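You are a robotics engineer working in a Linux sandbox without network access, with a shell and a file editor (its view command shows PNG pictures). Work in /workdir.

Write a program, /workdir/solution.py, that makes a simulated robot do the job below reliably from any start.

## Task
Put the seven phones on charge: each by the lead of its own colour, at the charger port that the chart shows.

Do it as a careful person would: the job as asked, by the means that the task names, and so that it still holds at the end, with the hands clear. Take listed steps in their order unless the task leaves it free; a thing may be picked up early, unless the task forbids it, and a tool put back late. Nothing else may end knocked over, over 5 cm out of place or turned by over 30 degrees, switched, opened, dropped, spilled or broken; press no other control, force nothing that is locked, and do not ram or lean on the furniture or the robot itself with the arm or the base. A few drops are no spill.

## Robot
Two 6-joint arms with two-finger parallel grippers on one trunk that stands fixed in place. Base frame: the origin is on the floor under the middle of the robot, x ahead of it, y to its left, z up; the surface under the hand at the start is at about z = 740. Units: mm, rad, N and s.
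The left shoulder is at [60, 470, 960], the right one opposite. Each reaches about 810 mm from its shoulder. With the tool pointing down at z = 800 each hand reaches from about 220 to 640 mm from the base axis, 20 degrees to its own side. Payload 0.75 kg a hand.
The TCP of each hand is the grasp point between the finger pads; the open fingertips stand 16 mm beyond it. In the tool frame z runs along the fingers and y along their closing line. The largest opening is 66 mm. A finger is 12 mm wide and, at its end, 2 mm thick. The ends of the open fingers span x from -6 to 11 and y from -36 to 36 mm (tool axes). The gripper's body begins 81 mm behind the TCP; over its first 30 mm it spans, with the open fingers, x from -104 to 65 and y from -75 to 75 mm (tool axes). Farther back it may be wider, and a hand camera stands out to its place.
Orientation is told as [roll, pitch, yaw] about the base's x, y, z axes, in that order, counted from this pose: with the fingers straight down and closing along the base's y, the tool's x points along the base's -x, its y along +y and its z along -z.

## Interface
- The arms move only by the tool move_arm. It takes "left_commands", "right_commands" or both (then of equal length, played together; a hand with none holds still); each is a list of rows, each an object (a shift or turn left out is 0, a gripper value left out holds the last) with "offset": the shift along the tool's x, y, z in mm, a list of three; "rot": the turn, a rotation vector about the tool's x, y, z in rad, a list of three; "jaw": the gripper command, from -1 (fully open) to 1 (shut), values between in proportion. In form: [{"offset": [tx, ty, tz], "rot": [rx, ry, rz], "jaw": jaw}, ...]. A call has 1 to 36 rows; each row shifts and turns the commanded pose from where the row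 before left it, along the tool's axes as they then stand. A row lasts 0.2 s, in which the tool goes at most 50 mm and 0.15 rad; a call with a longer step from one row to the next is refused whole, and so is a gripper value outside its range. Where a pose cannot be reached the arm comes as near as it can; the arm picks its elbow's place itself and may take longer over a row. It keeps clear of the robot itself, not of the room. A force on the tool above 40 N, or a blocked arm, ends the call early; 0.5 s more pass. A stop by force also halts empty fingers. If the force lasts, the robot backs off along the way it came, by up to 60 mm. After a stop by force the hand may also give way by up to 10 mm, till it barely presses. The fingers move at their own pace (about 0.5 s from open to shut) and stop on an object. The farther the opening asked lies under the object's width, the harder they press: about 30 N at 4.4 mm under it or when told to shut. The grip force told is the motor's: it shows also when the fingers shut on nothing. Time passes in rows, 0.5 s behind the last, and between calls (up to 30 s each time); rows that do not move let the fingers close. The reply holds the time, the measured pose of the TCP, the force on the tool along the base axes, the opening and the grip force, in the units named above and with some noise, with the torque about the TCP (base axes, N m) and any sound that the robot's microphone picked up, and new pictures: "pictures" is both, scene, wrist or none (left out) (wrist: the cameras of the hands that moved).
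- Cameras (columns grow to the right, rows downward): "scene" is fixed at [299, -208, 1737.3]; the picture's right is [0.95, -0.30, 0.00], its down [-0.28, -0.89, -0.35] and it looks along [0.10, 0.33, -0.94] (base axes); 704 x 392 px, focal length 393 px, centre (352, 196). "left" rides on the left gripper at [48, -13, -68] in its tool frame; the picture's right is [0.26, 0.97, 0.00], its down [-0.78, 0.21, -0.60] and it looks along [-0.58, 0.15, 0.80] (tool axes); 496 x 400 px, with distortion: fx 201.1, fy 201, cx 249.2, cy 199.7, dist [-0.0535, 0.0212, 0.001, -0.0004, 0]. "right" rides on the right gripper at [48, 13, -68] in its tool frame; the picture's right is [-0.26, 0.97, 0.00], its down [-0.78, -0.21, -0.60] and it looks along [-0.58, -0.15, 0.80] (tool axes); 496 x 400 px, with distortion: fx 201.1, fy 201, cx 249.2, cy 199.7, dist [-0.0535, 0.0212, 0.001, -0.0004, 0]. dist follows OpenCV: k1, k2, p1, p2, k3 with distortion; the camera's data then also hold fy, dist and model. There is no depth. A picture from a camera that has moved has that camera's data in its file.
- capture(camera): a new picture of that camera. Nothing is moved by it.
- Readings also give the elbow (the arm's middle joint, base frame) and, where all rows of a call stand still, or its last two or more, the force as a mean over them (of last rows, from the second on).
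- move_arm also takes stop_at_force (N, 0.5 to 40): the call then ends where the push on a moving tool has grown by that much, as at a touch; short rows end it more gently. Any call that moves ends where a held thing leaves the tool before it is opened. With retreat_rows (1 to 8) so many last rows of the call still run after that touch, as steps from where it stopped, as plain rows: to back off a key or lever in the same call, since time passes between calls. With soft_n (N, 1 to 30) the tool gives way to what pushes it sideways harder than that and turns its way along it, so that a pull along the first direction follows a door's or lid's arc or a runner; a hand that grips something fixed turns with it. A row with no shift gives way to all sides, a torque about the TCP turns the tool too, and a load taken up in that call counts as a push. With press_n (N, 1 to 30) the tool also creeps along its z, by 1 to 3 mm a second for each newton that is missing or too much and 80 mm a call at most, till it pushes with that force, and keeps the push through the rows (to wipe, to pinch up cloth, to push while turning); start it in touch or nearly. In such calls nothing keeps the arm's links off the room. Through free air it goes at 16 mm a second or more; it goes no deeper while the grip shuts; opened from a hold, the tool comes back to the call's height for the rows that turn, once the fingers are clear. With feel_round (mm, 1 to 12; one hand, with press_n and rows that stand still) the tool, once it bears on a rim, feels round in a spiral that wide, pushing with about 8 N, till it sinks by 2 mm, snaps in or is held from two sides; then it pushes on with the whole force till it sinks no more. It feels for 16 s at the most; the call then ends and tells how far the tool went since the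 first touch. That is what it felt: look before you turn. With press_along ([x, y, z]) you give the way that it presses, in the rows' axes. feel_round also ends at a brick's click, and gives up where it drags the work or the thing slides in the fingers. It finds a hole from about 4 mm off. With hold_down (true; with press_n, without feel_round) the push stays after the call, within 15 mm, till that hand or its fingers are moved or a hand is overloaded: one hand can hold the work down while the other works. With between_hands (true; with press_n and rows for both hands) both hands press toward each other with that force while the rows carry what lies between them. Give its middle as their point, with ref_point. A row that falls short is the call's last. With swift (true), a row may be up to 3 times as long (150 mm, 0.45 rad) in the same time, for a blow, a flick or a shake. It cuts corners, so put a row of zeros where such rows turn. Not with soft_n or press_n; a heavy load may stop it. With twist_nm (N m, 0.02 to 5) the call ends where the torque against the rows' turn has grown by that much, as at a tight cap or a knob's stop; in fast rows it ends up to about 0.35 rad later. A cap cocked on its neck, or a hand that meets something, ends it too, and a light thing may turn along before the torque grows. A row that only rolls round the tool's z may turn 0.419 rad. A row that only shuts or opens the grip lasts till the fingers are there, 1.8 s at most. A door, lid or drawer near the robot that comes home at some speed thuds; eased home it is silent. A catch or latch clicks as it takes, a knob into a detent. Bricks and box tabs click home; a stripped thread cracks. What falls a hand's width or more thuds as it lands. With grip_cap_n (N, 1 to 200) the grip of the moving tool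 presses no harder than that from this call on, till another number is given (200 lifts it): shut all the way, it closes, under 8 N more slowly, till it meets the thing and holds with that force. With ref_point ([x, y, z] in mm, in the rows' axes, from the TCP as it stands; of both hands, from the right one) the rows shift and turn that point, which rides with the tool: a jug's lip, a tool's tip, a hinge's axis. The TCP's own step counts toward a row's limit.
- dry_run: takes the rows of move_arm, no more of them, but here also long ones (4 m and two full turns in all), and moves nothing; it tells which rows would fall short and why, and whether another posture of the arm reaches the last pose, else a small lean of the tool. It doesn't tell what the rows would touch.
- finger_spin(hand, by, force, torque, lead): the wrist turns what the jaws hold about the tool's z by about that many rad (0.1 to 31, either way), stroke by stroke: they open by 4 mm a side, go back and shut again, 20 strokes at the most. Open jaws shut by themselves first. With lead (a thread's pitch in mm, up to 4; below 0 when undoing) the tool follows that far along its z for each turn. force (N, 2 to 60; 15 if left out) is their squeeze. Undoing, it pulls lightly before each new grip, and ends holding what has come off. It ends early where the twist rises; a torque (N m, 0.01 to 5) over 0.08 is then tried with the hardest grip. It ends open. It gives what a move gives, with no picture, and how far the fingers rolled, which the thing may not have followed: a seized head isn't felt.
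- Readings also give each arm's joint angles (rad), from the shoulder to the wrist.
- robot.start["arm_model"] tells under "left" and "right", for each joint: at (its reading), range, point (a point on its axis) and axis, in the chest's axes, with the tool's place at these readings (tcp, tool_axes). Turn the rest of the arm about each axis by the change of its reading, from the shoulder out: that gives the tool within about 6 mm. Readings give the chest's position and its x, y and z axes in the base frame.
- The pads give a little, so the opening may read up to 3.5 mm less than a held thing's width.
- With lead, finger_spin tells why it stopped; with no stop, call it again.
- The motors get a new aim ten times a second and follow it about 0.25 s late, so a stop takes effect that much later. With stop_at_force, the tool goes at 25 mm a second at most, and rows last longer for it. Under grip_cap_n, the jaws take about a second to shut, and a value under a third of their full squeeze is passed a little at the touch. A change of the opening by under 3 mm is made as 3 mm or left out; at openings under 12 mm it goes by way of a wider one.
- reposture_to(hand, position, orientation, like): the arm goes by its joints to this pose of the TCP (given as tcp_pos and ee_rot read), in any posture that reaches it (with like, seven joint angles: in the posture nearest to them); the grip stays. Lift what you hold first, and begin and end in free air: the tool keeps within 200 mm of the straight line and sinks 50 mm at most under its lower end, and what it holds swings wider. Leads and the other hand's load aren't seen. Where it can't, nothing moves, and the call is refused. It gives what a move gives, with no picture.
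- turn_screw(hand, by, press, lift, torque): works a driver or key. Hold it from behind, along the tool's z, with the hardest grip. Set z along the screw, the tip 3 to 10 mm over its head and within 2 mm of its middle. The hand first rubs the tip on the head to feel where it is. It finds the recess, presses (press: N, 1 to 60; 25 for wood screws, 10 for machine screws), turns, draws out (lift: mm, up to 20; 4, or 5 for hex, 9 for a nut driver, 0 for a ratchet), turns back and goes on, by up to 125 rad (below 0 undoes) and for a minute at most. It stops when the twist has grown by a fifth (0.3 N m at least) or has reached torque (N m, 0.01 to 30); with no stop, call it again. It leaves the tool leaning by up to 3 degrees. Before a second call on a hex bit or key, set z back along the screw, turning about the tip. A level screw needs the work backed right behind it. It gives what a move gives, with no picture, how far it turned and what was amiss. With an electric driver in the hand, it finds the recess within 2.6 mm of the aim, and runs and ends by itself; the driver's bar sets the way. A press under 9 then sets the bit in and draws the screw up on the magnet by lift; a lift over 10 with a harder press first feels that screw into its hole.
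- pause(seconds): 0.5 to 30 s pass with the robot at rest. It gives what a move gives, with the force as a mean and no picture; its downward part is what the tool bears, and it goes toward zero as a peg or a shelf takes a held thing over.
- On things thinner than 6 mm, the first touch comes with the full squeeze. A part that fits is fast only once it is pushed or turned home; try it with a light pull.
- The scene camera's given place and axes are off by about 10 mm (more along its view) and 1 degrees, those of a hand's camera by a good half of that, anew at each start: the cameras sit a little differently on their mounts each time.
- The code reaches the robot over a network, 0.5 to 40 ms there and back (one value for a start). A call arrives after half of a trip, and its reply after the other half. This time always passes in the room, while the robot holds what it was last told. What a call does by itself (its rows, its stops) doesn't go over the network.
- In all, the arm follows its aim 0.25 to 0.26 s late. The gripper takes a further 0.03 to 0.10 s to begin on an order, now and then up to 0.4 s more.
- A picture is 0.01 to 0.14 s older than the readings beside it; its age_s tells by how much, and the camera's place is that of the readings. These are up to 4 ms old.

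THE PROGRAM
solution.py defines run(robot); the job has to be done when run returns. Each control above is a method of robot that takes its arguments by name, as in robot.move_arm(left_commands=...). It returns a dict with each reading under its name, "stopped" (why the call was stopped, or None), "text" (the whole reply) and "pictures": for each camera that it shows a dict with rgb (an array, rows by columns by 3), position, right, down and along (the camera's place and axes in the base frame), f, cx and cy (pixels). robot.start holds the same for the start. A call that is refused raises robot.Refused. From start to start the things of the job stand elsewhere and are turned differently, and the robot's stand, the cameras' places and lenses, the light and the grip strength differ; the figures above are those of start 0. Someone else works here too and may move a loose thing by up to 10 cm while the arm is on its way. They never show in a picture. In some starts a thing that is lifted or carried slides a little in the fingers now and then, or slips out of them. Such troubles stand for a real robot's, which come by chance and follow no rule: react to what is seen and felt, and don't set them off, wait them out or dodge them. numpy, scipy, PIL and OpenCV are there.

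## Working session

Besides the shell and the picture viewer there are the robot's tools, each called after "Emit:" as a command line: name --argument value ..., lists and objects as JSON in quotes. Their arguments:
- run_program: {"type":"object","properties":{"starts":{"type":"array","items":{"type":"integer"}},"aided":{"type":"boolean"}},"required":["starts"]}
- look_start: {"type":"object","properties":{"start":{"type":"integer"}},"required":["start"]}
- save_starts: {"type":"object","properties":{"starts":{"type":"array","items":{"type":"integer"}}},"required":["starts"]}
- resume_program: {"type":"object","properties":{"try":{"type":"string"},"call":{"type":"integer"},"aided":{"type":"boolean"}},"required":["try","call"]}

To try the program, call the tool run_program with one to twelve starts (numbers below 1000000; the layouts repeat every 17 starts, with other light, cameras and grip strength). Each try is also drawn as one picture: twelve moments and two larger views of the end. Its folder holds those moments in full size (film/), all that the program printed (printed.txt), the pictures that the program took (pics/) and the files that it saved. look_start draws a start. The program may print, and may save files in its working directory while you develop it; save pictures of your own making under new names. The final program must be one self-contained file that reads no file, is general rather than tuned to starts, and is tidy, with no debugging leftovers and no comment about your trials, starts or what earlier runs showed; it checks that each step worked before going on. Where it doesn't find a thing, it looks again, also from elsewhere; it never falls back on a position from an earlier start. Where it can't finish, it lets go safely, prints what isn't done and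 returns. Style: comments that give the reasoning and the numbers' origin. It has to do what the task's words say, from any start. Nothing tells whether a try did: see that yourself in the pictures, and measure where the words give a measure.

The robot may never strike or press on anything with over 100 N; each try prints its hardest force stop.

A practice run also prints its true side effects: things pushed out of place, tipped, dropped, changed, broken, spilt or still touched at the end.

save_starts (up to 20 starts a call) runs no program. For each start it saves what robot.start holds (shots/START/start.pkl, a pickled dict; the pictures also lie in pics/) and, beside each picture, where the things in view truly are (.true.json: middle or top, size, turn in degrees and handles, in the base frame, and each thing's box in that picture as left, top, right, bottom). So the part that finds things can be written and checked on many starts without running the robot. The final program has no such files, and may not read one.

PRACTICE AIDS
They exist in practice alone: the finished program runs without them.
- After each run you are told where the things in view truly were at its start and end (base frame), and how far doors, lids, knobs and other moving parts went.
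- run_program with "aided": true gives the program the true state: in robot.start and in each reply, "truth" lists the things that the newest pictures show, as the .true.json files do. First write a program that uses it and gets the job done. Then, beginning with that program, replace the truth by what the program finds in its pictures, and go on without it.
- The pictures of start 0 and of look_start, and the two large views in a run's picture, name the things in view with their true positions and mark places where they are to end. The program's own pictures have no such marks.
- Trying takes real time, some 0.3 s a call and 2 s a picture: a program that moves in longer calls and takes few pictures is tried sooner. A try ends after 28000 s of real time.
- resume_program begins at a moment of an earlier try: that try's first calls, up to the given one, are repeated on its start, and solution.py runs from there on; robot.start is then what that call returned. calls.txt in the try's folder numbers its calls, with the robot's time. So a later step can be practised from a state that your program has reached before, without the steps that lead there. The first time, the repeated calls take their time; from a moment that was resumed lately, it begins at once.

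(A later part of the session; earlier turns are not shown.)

View /workdir/v/a.png

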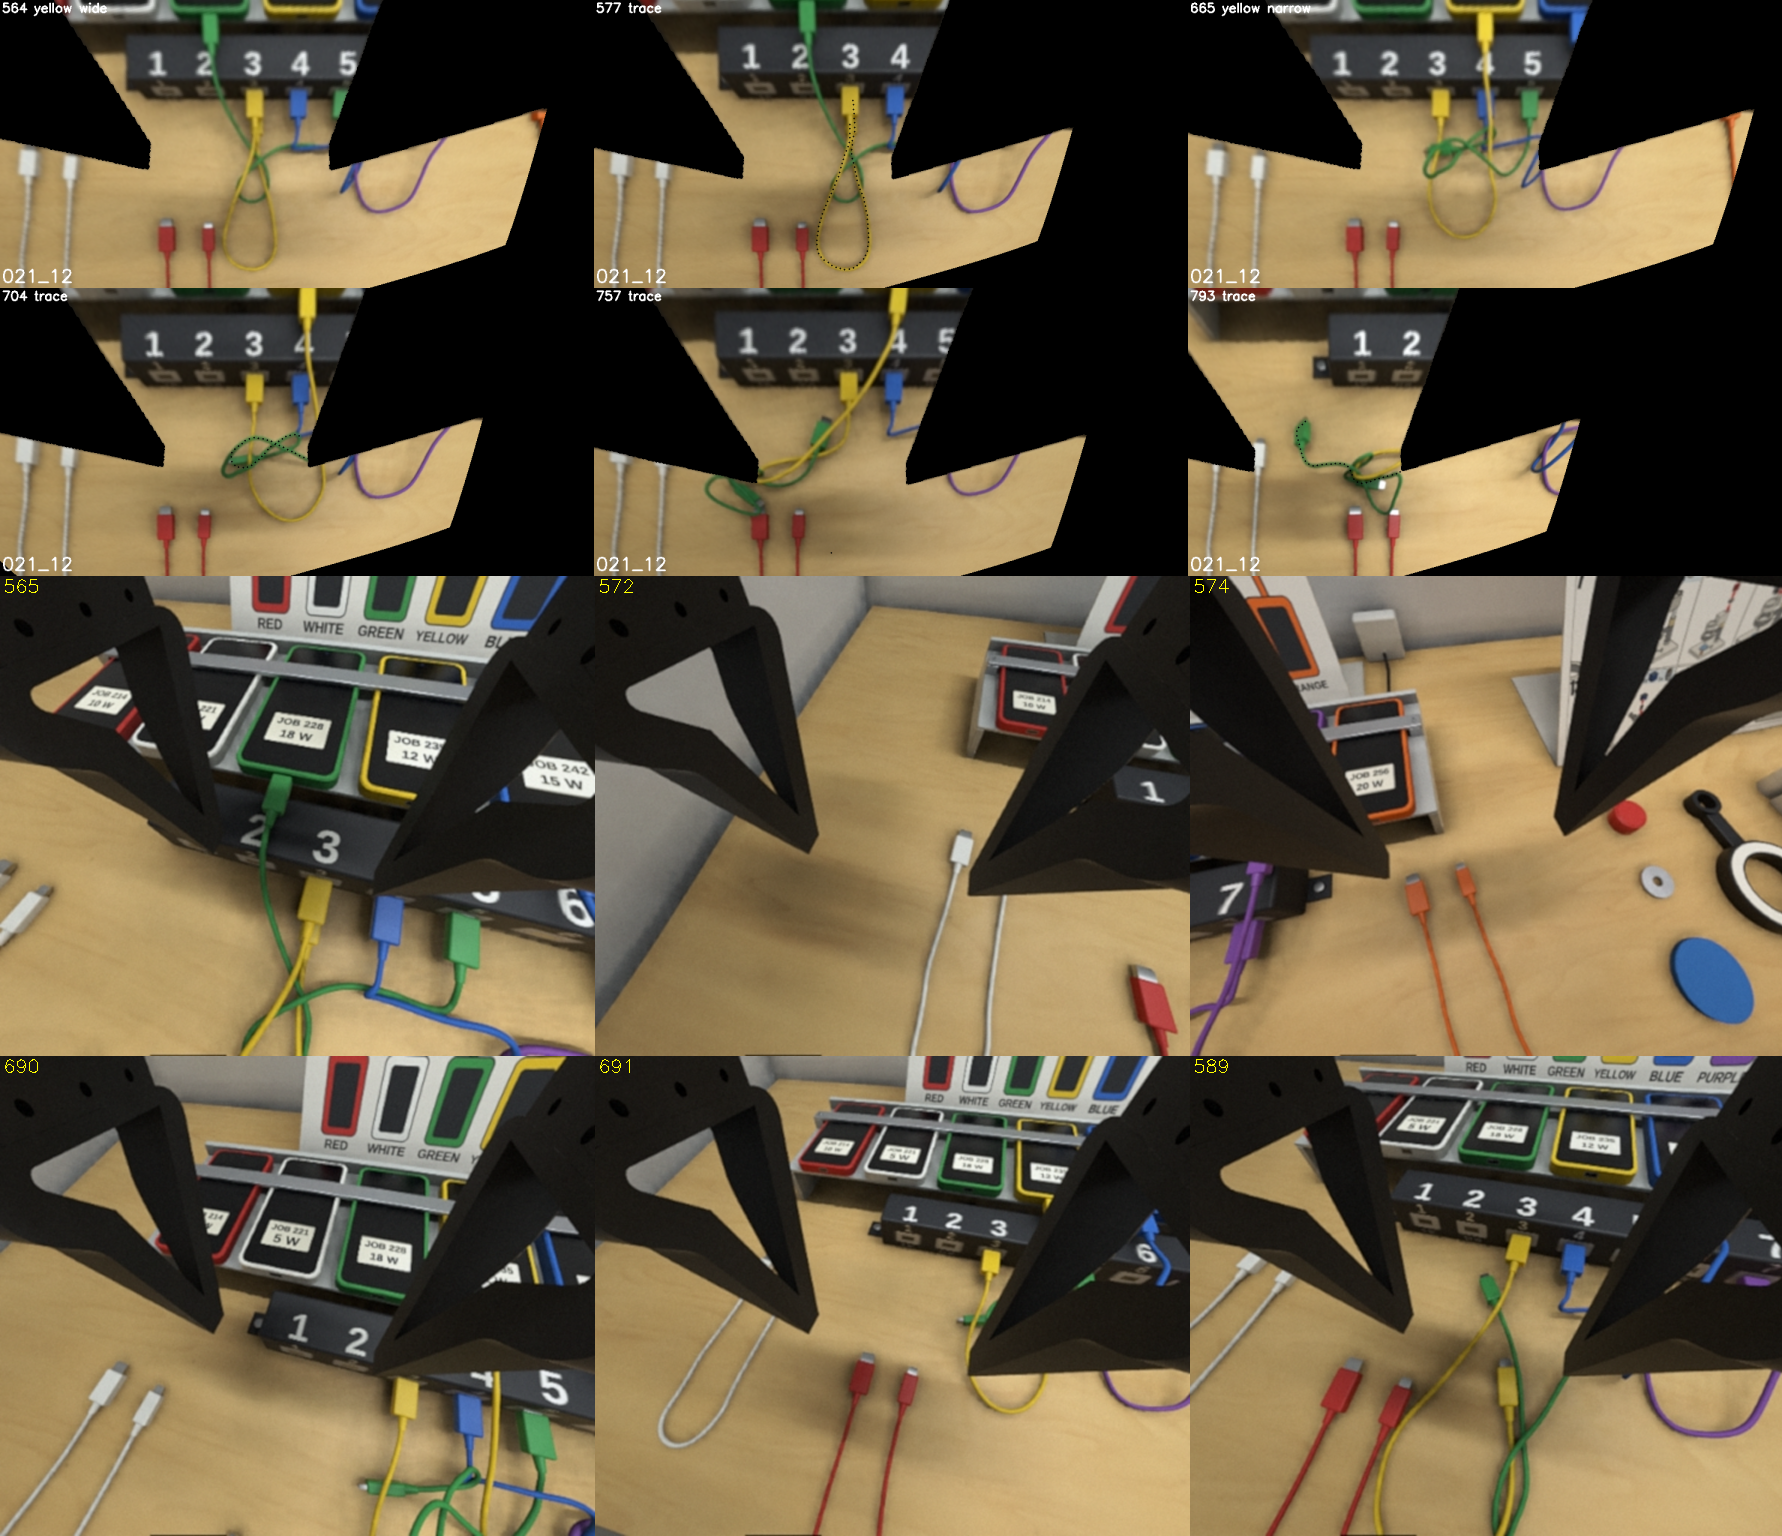

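```bash
cd /workdir; ls; wc -l src/*; cat src/f_job.py
```

```text
dev
old
pics
runs
shots
solution.py
src
start0
v
  208 src/a_geom.py
  165 src/b_station.py
   52 src/c_hand.py
  234 src/c_plugs.py
   49 src/c_tags.py
  264 src/d_arm.py
  179 src/e_hold.py
  566 src/f_job.py
   22 src/g_run.py
 1739 total


# ---------------------------------------------------------------- the job

# With more lean than 40 degrees the hand's camera would come within 15 mm of the table.
LEANS = np.arange(-10, 41, 5) * DEG
ON_BODY, ON_CORD = (15, 12, 18, 21), (32, 42, 55, 70)  # where to grip, in mm behind the shoulder
# Seen from 230 mm above, these spots cover all the table in front of the station.
SURVEY = [np.array([x, y, 0.0]) for x, y in ((-50, 330), (-180, 330), (-180, 110), (-50, 110),
                                             (-50, -110), (-180, -110), (-180, -330), (-50, -330))]
TABLE = np.moveaxis(np.mgrid[-300:80:2, -500:500:2, 3:4][..., 0], 0, -1).astype(float)  # cells of the map
WORTH_MOVING = 2.5  # trouble that outweighs laying a plug elsewhere first; lifting one out of a loop counts 1


def cells(points):
    return (points[..., 1::-1] - TABLE[0, 0, 1::-1]) / 2


def ends_of(colour):
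    return [End(colour, WIDE), End(colour, NARROW)]


def middle_of(end, pose):
    return pose(-end.plug.length / 2 * X)


class Job:
    def __init__(self, robot):
        self.arms = [Arm(robot, "left"), Arm(robot, "right")]
        self.parked = set()
        self.hold = None
        self.chart, self.phones = [], []  # votes
        self.mouths = {}  # end: the mouth that it belongs in
        self.seen = {}  # end: its pose when it was last seen
        self.doubted = []  # (end, place) where a closer look did not bear a sighting out
        self.offered, self.seated = set(), set()  # ends left in their mouths; ends seen to be home
        self.leeway = {}  # end: how far out it may seem to stand
        self.lost = set()  # ends that cannot be seen, or not be taken where they lie
        self.current = None  # the lead whose turn it is
        # Maps of all leads and of each: 1 where it lies, 0 where it does not, 0.3 where nothing was seen.
        self.clutter = np.full(TABLE.shape[:2], 0.3, np.float32)
        self.leads = {colour: self.clutter.copy() for colour in COLOURS}
        self.chance = np.random.default_rng(0)

    # ---- taking turns

    def park(self, arm):
        if arm not in self.parked:
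            arm.swing(arm.chain.posture(aim([300, 450 * arm.sign, 1000], 0)))
            self.parked.add(arm)

    def use(self, arm):
        """Both hands work over the same strip of table, so the idle one waits beside its shoulder."""
        self.park(self.arms[arm.side == "left"])
        self.parked.discard(arm)
        return arm

    # ---- getting to know the hands and the station

    def find_mount(self, arm):
        """The black fingers show best against bare table, wide open and half shut."""
        x, y = (400, 400) if arm.side == "left" else (370, -150)
        for dx, dy, dz in ((0, 0, 0), (-30, -60, 20), (0, 50, 40), (-50, 0, 60)):
            arm.swing(arm.chain.posture(aim([x + dx, y + dy, 850 + dz], -20 * DEG)), opening=66, look=True)
            shots = [(arm.picture(), arm.opening)]
            arm.grip(34, look=True)
            mount = fit_mount(arm.side, shots + [(arm.picture(), arm.opening)])
            note('mount', arm.side, mount and mount.minus(nominal_mount(arm.side)) * SC)  #dev
            if mount:
                arm.mount = mount
                return
        raise Trouble(f"the {arm.side} camera does not make out its fingers")

    def find_station(self, arm):
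        y = 150 if arm.side == "left" else 0
        for x, dy, z, lean in ((420, 0, 910, 42), (400, 50, 890, 35), (400, -30, 930, 30), (370, 90, 900, 42)):
            arm.swing(arm.chain.posture(aim([x, y + dy * arm.sign, z], lean * DEG)), opening=66, look=True)
            picture = arm.picture()
            if arm.locate(picture, afresh=True):
                return self.read_labels(arm, picture)
            note('NO LOCK', arm.side)  #dev
        raise Trouble(f"the {arm.side} camera does not find the charger")

    def read_labels(self, arm, picture):
        self.chart += chart_votes(picture, arm.camera)
        self.phones += phone_votes(picture, arm.camera)

    def look_at_station(self, arm, hand):
        if arm.ease(hand) > 0:
            self.use(arm).travel(hand, opening=66, look=True)
            picture = arm.picture()
            c = arm.hand  #dev
            if fit := arm.locate(picture):
                self.read_labels(arm, picture)
            note('  cal', fit and (fit.share, len(fit.seated), arm.hand.minus(c) * SC))  #dev

    def calibrate(self, arm):
        """The joints read degrees wrong; views of the station from several postures tell by how much."""
        self.find_mount(self.use(arm))
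        self.find_station(arm)
        y = 75 if arm.side == "left" else -130
        for x, dy, z, lean, heading in ((-60, 0, 140, 35, 0), (-30, 50, 115, 20, 0), (-80, 80, 100, 15, -20),
                                        (-80, -40, 90, 35, 15), (-70, 0, 70, 35, 0)):
            self.look_at_station(arm, aim([x, y + dy * arm.sign, z], lean * DEG, heading * arm.sign * DEG))
        arm.rise()
        note(arm.state * np.r_[1, 1, 1, [57.3] * 7, SC, SC])  #dev

    def read_chart(self):
        """Gives each plug its mouth, looking again from further places while anything is in doubt."""
        for y in (0, 120, -120, 220, -220, 60, -60, 170, -170):
            ports, slots = settle(self.chart), settle(self.phones)
            note('chart', ports, slots, len(self.chart), len(self.phones))  #dev
            if ports and slots:
                for colour in COLOURS:
                    self.mouths[End(colour, WIDE)] = port_place(ports[colour])
                    self.mouths[End(colour, NARROW)] = socket_place(slots[colour])
                return
            self.look_at_station(self.arms[y < -50], aim([-50, y, 140], 25 * DEG))
        raise Trouble("the chart or the phones' colours cannot be read")

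    # ---- finding plugs

    def overlook(self, spot, height):
        """A picture from above this spot, by the hand that gets there with least ado."""
        def view(arm, slant):
            # With the fingers 8 degrees back from the line of sight, they hide nothing near the spot.
            hand = aim([0, 0, 0], (slant - 8) * DEG)
            hand = hand.shifted(spot + height * (turn(-slant * DEG * Y) @ Z) - hand(arm.mount.p))
            hand = hand.shifted(max(ROAM_Z - hand(FINGERTIP)[:, 2].min(), 0) * Z)
            return min(arm.ease(hand), 8) - 3 * (arm in self.parked) - slant / 8, arm, hand

        _, arm, hand = max((view(arm, slant) for arm in self.arms for slant in (0, 10, 20, 30, 40)), key=lambda v: v[0])
        self.use(arm).travel(hand, opening=66, look=True)
        picture = arm.picture()
        arm.locate(picture)
        uv, shown = table_view(picture, arm.camera, TABLE, steep=0.6)
        for colour, cover in self.leads.items():
            cover[shown] = sample(lead_likeness(picture, colour), uv[shown]) > 0
        self.clutter[shown] = np.max([sample(likeness(picture, colour), uv[shown]) for colour in COLOURS], 0) > 0
        return arm, picture

    def sightings(self, arm, picture, colour, around, level=0.0):
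        """Loose plugs of this colour."""
        plugged = [arm.camera.inv()(body_corners(end.plug, 3.0) + self.mouths[end])
                   for end in self.seated if end.colour == colour]
        kinds = [plug for plug in (WIDE, NARROW) if End(colour, plug) not in self.seated]
        return spot_plugs(picture, arm.camera, colour, kinds, around, level, picture.cover(plugged))

    def survey(self):
        """Maps the leads, finds the loose plugs, and sees whether the others are still in."""
        best, there = {}, set()
        for spot in SURVEY:
            arm, picture = self.overlook(spot, 230)
            mosaic(arm, picture, spot is SURVEY[0], spot is SURVEY[-1])  #dev
            there |= {end for end in self.seated if shows(picture, arm.camera, *end, Pose(p=self.mouths[end]))}
            for colour in filter(self.loose, COLOURS):
                for one in self.sightings(arm, picture, colour, spot):
                    end = End(colour, one.plug)
                    if one.score > best.get(end, 0):
                        best[end], self.seen[end] = one.score, one.pose
        for end in sorted(self.seated - there):
            self.inspect(end)
        for end in sorted(self.mouths.keys() - self.seen.keys() - self.lost):
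            self.attempt(self.find, end)
        for end in best: note('  seen', end.colour, end.plug.name, best[end], self.seen[end].p, self.seen[end].heading / DEG)  #dev

    def sitting(self, end):
        """The plug's pose if it sticks in its mouth, however deep; else None."""
        mouth, prior = self.mouths[end], spread(4, 1, 0.7, 2 * DEG, 3 * DEG, 4 * DEG)
        for aside in (0, 35, -35):
            arm, picture = self.overlook((mouth - 20 * X + aside * Y) * [1, 1, 0], mouth[2] + 120)
            fit = max((fit_plug(picture, arm.camera, *end, Pose(p=mouth - out * X), prior) for out in (0.5, 5)),
                      key=lambda f: f.share)
            snap(picture, arm.camera, end.plug, fit.pose)  #dev
            note('  sitting', end.colour, end.plug.name, fit.share, fit.pose.minus(Pose(p=mouth)) * SC, tru(arm.reply, f'{end.plug.name} {end.colour} plug'))  #dev
            if fit.share > 0.6 and shows(picture, arm.camera, *end, fit.pose):
                return fit.pose
        return None

    def inspect(self, end, firm=False):
        """Home, the body stands 0.6 mm off the face; before its last jump, 4 mm."""
        pose = self.sitting(end)
        out = self.mouths[end][0] - pose.p[0] if pose else np.inf
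        # A slanting view may add up to 2 mm; a plug just felt to go home shows how much.
        if firm and out < 3:
            self.leeway[end] = max(1.8, out + 0.9)
        if out < self.leeway.get(end, 1.8):
            self.seated.add(end)
        else:
            self.seated.discard(end)
        if not pose:
            self.offered.discard(end)
        return pose

    def find(self, end):
        """Looks where the plug last was, then before its lead's port, then all over the table."""
        port = self.mouths[End(end.colour, WIDE)]
        last = middle_of(end, self.seen.get(end, Pose(p=port - 70 * X))) * [1, 1, 0]
        spots = [(last, 170), ((port - 70 * X) * [1, 1, 0], 200)]
        spots += [(spot, 230) for spot in sorted(SURVEY, key=lambda spot: np.linalg.norm(spot - last))]
        best, found = -np.inf, None
        for spot, height in spots:
            # No two looks are quite alike, so that one unlucky sheen or overlap does not come back.
            arm, picture = self.overlook(spot + np.r_[self.chance.uniform(-15, 15, 2), 0], height)
            sightings = self.sightings(arm, picture, end.colour, spot)
            for one in sightings or self.sightings(arm, picture, end.colour, spot, CHARGER_TOP):
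                doubts = sum(who == end and np.linalg.norm(place - one.middle) < 15 for who, place in self.doubted)
                score = one.score - 0.15 * doubts - 0.3 * (one.plug is not end.plug)
                note('  find', spot, one.plug.name, one.score, score, one.pose.p, one.pose.heading / DEG)  #dev
                snap(picture, arm.camera, one.plug, one.pose)  #dev
                if score > best:
                    best, found = score, one.pose
            if best > 0.72:
                break
        if found is None:
            self.lost.add(end)
            raise Trouble("the plug is not to be seen")
        self.lost.discard(end)
        self.seen[end] = found
        return found

    # ---- choosing how to take them

    @property
    def columns(self):
        """What stands firm: charger, rack, and the seated plugs with their sleeves."""
        columns = [(0, CHARGER_DEPTH, -CHARGER_HALF, CHARGER_HALF, CHARGER_TOP),
                   (RACK_X, 220, -RACK_HALF, RACK_HALF, PHONE_TOP)]
        for end in self.seated:
            (x, y, z), plug = self.mouths[end], end.plug
            columns.append((x - plug.length - SLEEVE, x, y - plug.width / 2, y + plug.width / 2, z + plug.height / 2))
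        return columns

    def grips(self, end, pose, backs):
        """(ease, drawback, grip) for each way to take the plug without striking anything firm."""
        plug, columns = end.plug, self.columns
        points = hand_points(plug.width + 2 * GAP)
        for back in backs:
            # A cord in the strips where the fingers come down would be pinched with the plug.
            strip = np.mgrid[-7:8, 2.5:GAP + 5, 0:1].reshape(3, -1).T + [-back, plug.width / 2, 0]
            crowded = sample(self.clutter, cells(pose(np.r_[strip, strip * [1, -1, 1]]))).mean()
            for arm in self.arms:
                for lean in LEANS:
                    grip = Grip(arm, lean, back)
                    hand = hand_at(plug, pose, grip)
                    if clearance(hand(points) + 3 * Z, columns) > 2 and (ease := arm.ease(hand)) > 0:
                        drawback = 40 * crowded + abs(back - 15) / 4 + abs(lean / DEG - 30) / 10
                        yield ease, drawback + self.chance.uniform(0, 0.3), grip

    def ease_at_mouth(self, end, grip):
        """Under 15 degrees of lean the fingers' front edges would meet the charger before the plug is home."""
        mouth = Pose(p=self.mouths[end])
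        return grip.arm.ease(hand_at(end.plug, mouth, grip)) if grip.lean > 14 * DEG else -np.inf

    def direct_grip(self, end, pose):
        """The best grip that takes the plug all the way into its mouth, or None."""
        options = [(min(ease, self.ease_at_mouth(end, grip), 14), drawback, grip)
                   for ease, drawback, grip in self.grips(end, pose, ON_BODY)]
        best = max((option for option in options if option[0] > 0), key=lambda o: o[0] - o[1], default=None)
        note('  grip', best and (best[0], best[1], best[2].arm.side, best[2].lean / DEG, best[2].back))  #dev
        return best and best[2]

    def free_place(self, end, grip, near):
        """A bare place, not far off, where this grip can lay the plug and one grip can take it home."""
        onward = [other for other in (Grip(arm, lean, 15) for arm in self.arms for lean in LEANS)
                  if self.ease_at_mouth(end, other) > 0]
        # Near enough to the table's edge for room, yet not so near that the cord's loop hangs over it.
        places = np.mgrid[-180:-49:10, -320:321:10, 0:1].reshape(3, -1).T + end.plug.height / 2 * Z
        middles = places - end.plug.length / 2 * X
        crowded = sample(cv2.blur(self.clutter, (23, 25)), cells(middles))
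        way = np.linalg.norm((places - near)[:, :2], axis=1)
        # Leads whose turn is yet to come may well come after this plug's.
        snared = sum(self.snare(colour, end, middles) * (0.2 if self.loose(colour) and colour != self.current else 1)
< truncated lines 295-314 >
..., pose, spread(4, 4, 2, 5 * DEG, 5 * DEG, 6 * DEG), reach)
            note('  aim', fit.share, len(fit.seated), fit.pose.minus(pose) * SC, fit.pose.p)  #dev
            snap(picture, arm.camera, plug, fit.pose)  #dev
            if not shows(picture, arm.camera, *end, fit.pose) or np.linalg.norm(fit.pose.p - pose.p) > 15:
                self.doubted.append((end, middle_of(end, pose)))
                raise Trouble("the plug is not where it was seen")
            if fit.share > 0.45:
                self.seen[end] = pose = fit.pose
                hand = hand_at(plug, pose, grip)
        self.grasp(end, pose, grip)
        if plug is WIDE and abs(arm.opening + 0.6 - NARROW.width) < 1 and grip.back in ON_BODY:
            self.doubted += 2 * [(end, middle_of(end, pose))]
            self.let_go()
            raise Trouble("that was the lead's other plug")

    def grasp(self, end, pose, grip):
        """From just above: down in short steps, each correcting the last, and shut."""
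        arm, hand = grip.arm, hand_at(end.plug, pose, grip)
        for height, gain in ((8, 0.9), (4, 0.6), (0.7, 0.4)):
            arm.nudge((hand.p + height * Z - arm.hand.p) * [gain, gain, 1])
            note('  down', height, arm.hand.minus(hand) * SC, arm.force)  #dev
        arm.grip(0)
        note('  shut', arm.opening, arm.reply[arm.side + '_grasp_force'], arm.hand.minus(hand) * SC)  #dev
        # The fingers centre and square the plug, and leave the rest of its pose as it was.
        square = hand.inv() @ Pose(turn(pose.heading * Z), pose.p)
        self.hold = Hold(end, grip, square.moved((arm.hand.inv() @ pose).minus(square) * [1, 0, 1, 0, 1, 0]))
        if arm.opening < 1:
            raise Trouble("the fingers shut on nothing")

    def let_go(self):
        if self.hold.lodged:
            self.offered.add(self.hold.end)
        arm, plug, self.hold = self.hold.arm, self.hold.plug, None
        arm.grip(plug.width + 2 * GAP)
        arm.nudge(-45 * arm.hand.R[:, 2], pace=15)
        arm.rise()

    def put_down(self, place):
        # A plug that stands on its side tips over when it is let go leaning by more than 30 degrees.
        on_side = self.hold.grip.back in ON_BODY and abs(self.hold.arm.opening + 1.1 - self.hold.plug.height) < 1
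        note('  lay', on_side)  #dev
        self.hold.lay_down(place, self.chance.choice([-42, 42]) * DEG * on_side)
        self.seen[self.hold.end] = place
        self.let_go()

    def shift(self, end, pose):
        """Lays a plug that is hemmed in, turned away or on the other hand's side where it can be taken."""
        options = sorted(self.grips(end, pose, ON_BODY + ON_CORD), key=lambda o: o[1] - min(o[0], 14))
        for _, _, grip in options[:12]:
            if place := self.free_place(end, grip, pose.p):
                # Cords may have moved since that part of the table was last seen.
                self.overlook(place.p * [1, 1, 0], 200)
                place = self.free_place(end, grip, pose.p) or place
                note('  shift', grip.arm.side, grip.lean / DEG, grip.back)  #dev
                self.pick(end, pose, grip)
                self.hold.lift(self.columns)
                return self.put_down(place)
        self.lost.add(end)
        raise Trouble("the plug lies where no hand can take it")

    def tug(self, end):
        """Drags a hidden or hemmed-in plug out by its cord."""
        self.lost.discard(end)
        other, = set(ends_of(end.colour)) - {end}
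        known = Pose(p=self.mouths[other]) if other in self.offered else self.seen.get(other)
        lying = TABLE[self.leads[end.colour] > 0.5]
        if not len(lying):
            raise Trouble("its cord is not to be seen")
        arm, picture = self.overlook(np.r_[self.chance.uniform(-170, -130), np.median(lying[:, 1]), 0], 240)
        way = []
        if known:
            way = trace_cord(picture, arm.camera, end.colour, known(-(other.plug.length + SLEEVE) * X),
                             known.heading + np.arange(160, 201, 10) * DEG)
        if len(way) < 25:
            way = trace_cord(picture, arm.camera, end.colour, self.chance.choice(lying), np.arange(0, 360, 10) * DEG)
        traced(picture, arm.camera, way)  #dev
        # The nearer to the lost end the grip, the more slack is left toward the other one.
        options = []
        for k in range(max(len(way) // 2, 2), len(way) - 2, 2):
            along = way[k + 2] - way[k - 2]
            pose = Pose(turn(np.arctan(along[1] / (along[0] or 1e-9)) * Z), way[k]) @ Pose(p=ON_CORD[0] * X)
            goal = Pose(p=np.r_[max(pose.p[0] - 110, -200), pose.p[1], 2])
            options += [(min(ease, 8) - drawback + k / 2, pose, goal, grip)
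                        for ease, drawback, grip in self.grips(end, pose, ON_CORD[:1])
                        if grip.arm.ease(hand_at(end.plug, goal, grip)) > 0]
        if not options:
            raise Trouble("its cord lies where no hand can take it")
        _, pose, goal, grip = max(options, key=lambda option: option[0])
        note('  tug', len(way), pose.p, pose.heading / DEG, goal.p, grip.arm.side, grip.lean / DEG)  #dev
        self.use(grip.arm).travel(hand_at(end.plug, pose, grip).shifted(ROAM_Z * Z), opening=end.plug.width + 2 * GAP)
        grip.arm.go(hand_at(end.plug, pose, grip).shifted(16 * Z))
        self.grasp(end, pose, grip)
        grip.arm.nudge(10 * Z)
        # The joints' friction reads as up to 15 N; much more than that means that the plug is snagged.
        grip.arm.go(hand_at(end.plug, goal, grip).shifted(8 * Z), pace=5, stop_at_force=25)
        self.seen[end] = goal.shifted(40 * X)
        self.let_go()

    def detour(self, end):
        """A phone's cord hangs across the port below it and curves toward its own; go round the other side."""
        for colour, plug in self.seated:
            phone, port = (self.mouths[End(colour, kind)][1] for kind in (NARROW, WIDE))
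            if plug is NARROW and end.plug is WIDE and abs(phone - self.mouths[end][1]) < 20:
                # Half a plug, a finger and half a cord make 12 mm; as much again is to spare.
                return phone + np.copysign(24, phone - port) - self.mouths[end][1]
        return 0.0

    def connect(self, end):
        """One go at getting the plug home, or at least to a better place."""
        sitting = self.inspect(end) if end in self.offered else None
        if end in self.seated:
            return
        pose = sitting or self.find(end)
        grip = self.direct_grip(end, pose)
        if grip is None:
            return self.shift(end, pose)
        self.pick(end, pose, grip)
        hold, mouth = self.hold, self.mouths[end]
        # One that stands out by more than its last jump has jammed, and is set in anew.
        if not (sitting and mouth[0] - sitting.p[0] < 4.8 and hold.press(mouth)):
            hold.lift(self.columns)
            hold.check()
            self.seen[end] = Pose(p=mouth - 40 * X)
            hold.insert(mouth, self.detour(end))
        self.let_go()
        self.inspect(end, hold.firm)

    def recover(self):
        """Lays down what is held, rather than dropping it, and takes the hand out of the way."""
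        try:
            if self.hold and not self.hold.lodged and self.hold.arm.opening > 1:
                self.hold.lift(self.columns)
                if place := self.free_place(self.hold.end, self.hold.grip, self.hold.tip):
                    self.put_down(place)
        except Trouble as trouble:
            print(f"While laying the plug down, {trouble}.")
        try:
            if self.hold:
                self.let_go()
            for arm in set(self.arms) - self.parked:
                arm.rise()
        except Trouble as trouble:
            print(f"While drawing back, {trouble}.")

    # ---- choosing what comes next

    def loose(self, colour):
        return [end for end in ends_of(colour) if end not in self.seated]

    def course(self, colour):
        """Along the station: where this lead's wide and narrow plug lie, and where they go."""
        goals = [self.mouths[end][1] for end in ends_of(colour)]
        return [self.seen[end].p[1] if end in self.seen else goal for end, goal in zip(ends_of(colour), goals)] + goals

    def snare(self, colour, end, places):
        """How much trouble a lead, once plugged in, makes for a plug whose middle lies at these places."""
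        wide, narrow, port, phone = self.course(colour)
        x, y = places[..., 0], places[..., 1]
        hidden = 4.0 * (abs(y - port) < 24) * (x > -60) * (end != End(colour, WIDE))  # under the wide plug
        if end.colour == colour:
            return hidden
        low, high = sorted((port, phone))
        # The loop reaches 160 mm out. Where the ends swap sides it twists, and tapers to a shorter curl.
        twisted = (wide - narrow) * (port - phone) < 0
        reach = 160 - twisted * (high - low) / 3
        taper, curl = twisted * np.clip((x + 40) / (40 - reach), 0, 1), phone + 0.35 * (port - phone)
        outside = np.max([low + (curl - low) * taper - y, y - high - (curl - high) * taper, -reach - x], 0)
        # A plug inside the loop takes it along when lifted, and the farther it goes the harder that pulls.
        goals = self.course(end.colour)[2:]
        beyond = max(low - self.mouths[end][1], self.mouths[end][1] - high, 0)
        pull = 1 + beyond / (16 if reach < 130 else 40) + 4 * (min(goals) < low and max(goals) > high)
        return hidden + np.clip(1 - outside / 35, 0, 1) * pull

    def covering(self, colour, end):
        """From 0 to 1: how near to this plug the other lead crosses or touches the plug's own."""
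        if min(abs(y - self.seen[end].p[1]) for y in self.course(colour)[:2]) > 150:
            return 0.0  # too far off; what shows of its colour here is a blend of others
        zone = np.mgrid[-140:6:2, -14:15:2, 0:1].T
        near = np.clip((zone[..., 0] + 140) / 100, 0, 1)
        found = sample(self.leads[colour], cells(self.seen[end](zone))) > 0.5
        return np.sort(near * found, None)[-8:].mean()

    def hindrance(self, first, later):
        """How much trouble it makes to plug in one lead while another still lies on the table."""
        wide, narrow, port, phone = self.course(first)
        cost = 0.3 * (abs(phone - self.course(later)[2]) < 20)  # its cord would hang over the other's port
        for end in self.seen.keys() - self.seated:
            middle = middle_of(end, self.seen[end])
            if end.colour == first:
                cost += 3 * self.covering(later, end)  # lifting it would throw the other lead about
            elif end.colour == later:
                swept = (middle[1] - (wide + narrow) / 2) * (middle[1] - (port + phone) / 2) < 0
                cost += min(self.snare(first, end, middle), 2 * WORTH_MOVING) + 0.35 * swept
        return cost

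    def first_of(self, colours):
        """The first lead of the order in which these get least in each other's way."""
        cost = {pair: self.hindrance(*pair) for pair in permutations(colours, 2)}
        order = min(permutations(colours), key=lambda order: sum(cost[pair] for pair in combinations(order, 2)))
        note('order', *order, sum(cost[pair] for pair in combinations(order, 2)), [(a[0] + b[0], round(float(cost[a, b]), 1)) for a, b in combinations(order, 2) if cost[a, b] > 0.5])  #dev
        return order[0]

    def sequence(self, colour):
        """The order of a lead's two ends."""
        wide, narrow, port, phone = self.course(colour)
        # Carried past its own lead's other plug, a plug twists the loop. Where that can't be
        # helped the wide one goes first, so that the phone's cord ends up on top of it.
        swap = (wide - narrow) * (port - narrow) < 0 < (wide - narrow) * (port - phone)
        return ends_of(colour)[::-1 if swap else 1]

    def make_room(self, colour):
        """Moves loose plugs from where this lead would bury them."""
        for end in sorted(self.seen.keys() - self.offered - {self.sequence(colour)[0]}):
            if (self.snare(colour, end, middle_of(end, self.seen[end])) > WORTH_MOVING
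                    and all(self.covering(other, end) < 0.8 for other in COLOURS if other != end.colour)):
                save_job(self); note('===== room', end.colour, end.plug.name)  #dev
                self.attempt(self.clear, end)
                overview(self, self.seen[end].p[1], 'room ' + end.colour + ' ' + end.plug.name)  #dev

    def clear(self, end):
        self.shift(end, self.find(end))

    def attempt(self, action, end):
        """Does one thing to one plug, and tidies up if it goes wrong. Returns whether it went well."""
        try:
            action(end)
            return True
        except Trouble as trouble:
            note('TROUBLE', trouble)  #dev
            print(f"The {end.plug.name} {end.colour} plug: {trouble}.")
            self.recover()
            return False

    def plug_in(self, colour):
        """Both ends go in one after the other, before other leads can bury the second."""
        self.current = colour
        self.make_room(colour)
        for end in self.sequence(colour):
            mishaps = 0
            for _ in range(6):
                if end in self.seated or CALL[0] > CAP: break  #dev
                #final if end in self.seated:
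                #final     break
                save_job(self); note('=====', end.colour, end.plug.name, time.process_time())  #dev
                mishaps += not self.attempt(self.connect, end)
                if end not in self.offered and (mishaps > 1 or end in self.lost):
                    mishaps = 0
                    save_job(self); note('===== tug', end.colour, end.plug.name)  #dev
                    self.attempt(self.tug, end)
            overview(self, self.mouths[end][1] * .5, end.colour + ' ' + end.plug.name)  #dev

    def prepare(self):
        for arm in self.arms[::-1]:
            self.calibrate(arm)
        self.read_chart()

    def work(self):
        failures = Counter()
        # Seven turns do it if all goes well; the rest are for plugs that come out again.
        for _ in range(24):
            save_job(self); note('===== survey', time.process_time())  #dev
            if any(map(self.loose, COLOURS)):
                self.survey()
            else:
                # Later leads may have tugged at earlier ones.
                for end in sorted(self.offered, key=lambda end: self.mouths[end][1]):
                    self.inspect(end)
            waiting = [colour for colour in COLOURS if self.loose(colour) and failures[colour] < 3]
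            if not waiting:
                return
            if CALL[0] > CAP: return  #dev
            colour = self.first_of([c for c in waiting if failures[c] == min(failures[c] for c in waiting)])
            self.plug_in(colour)
            failures[colour] += bool(self.loose(colour))
```

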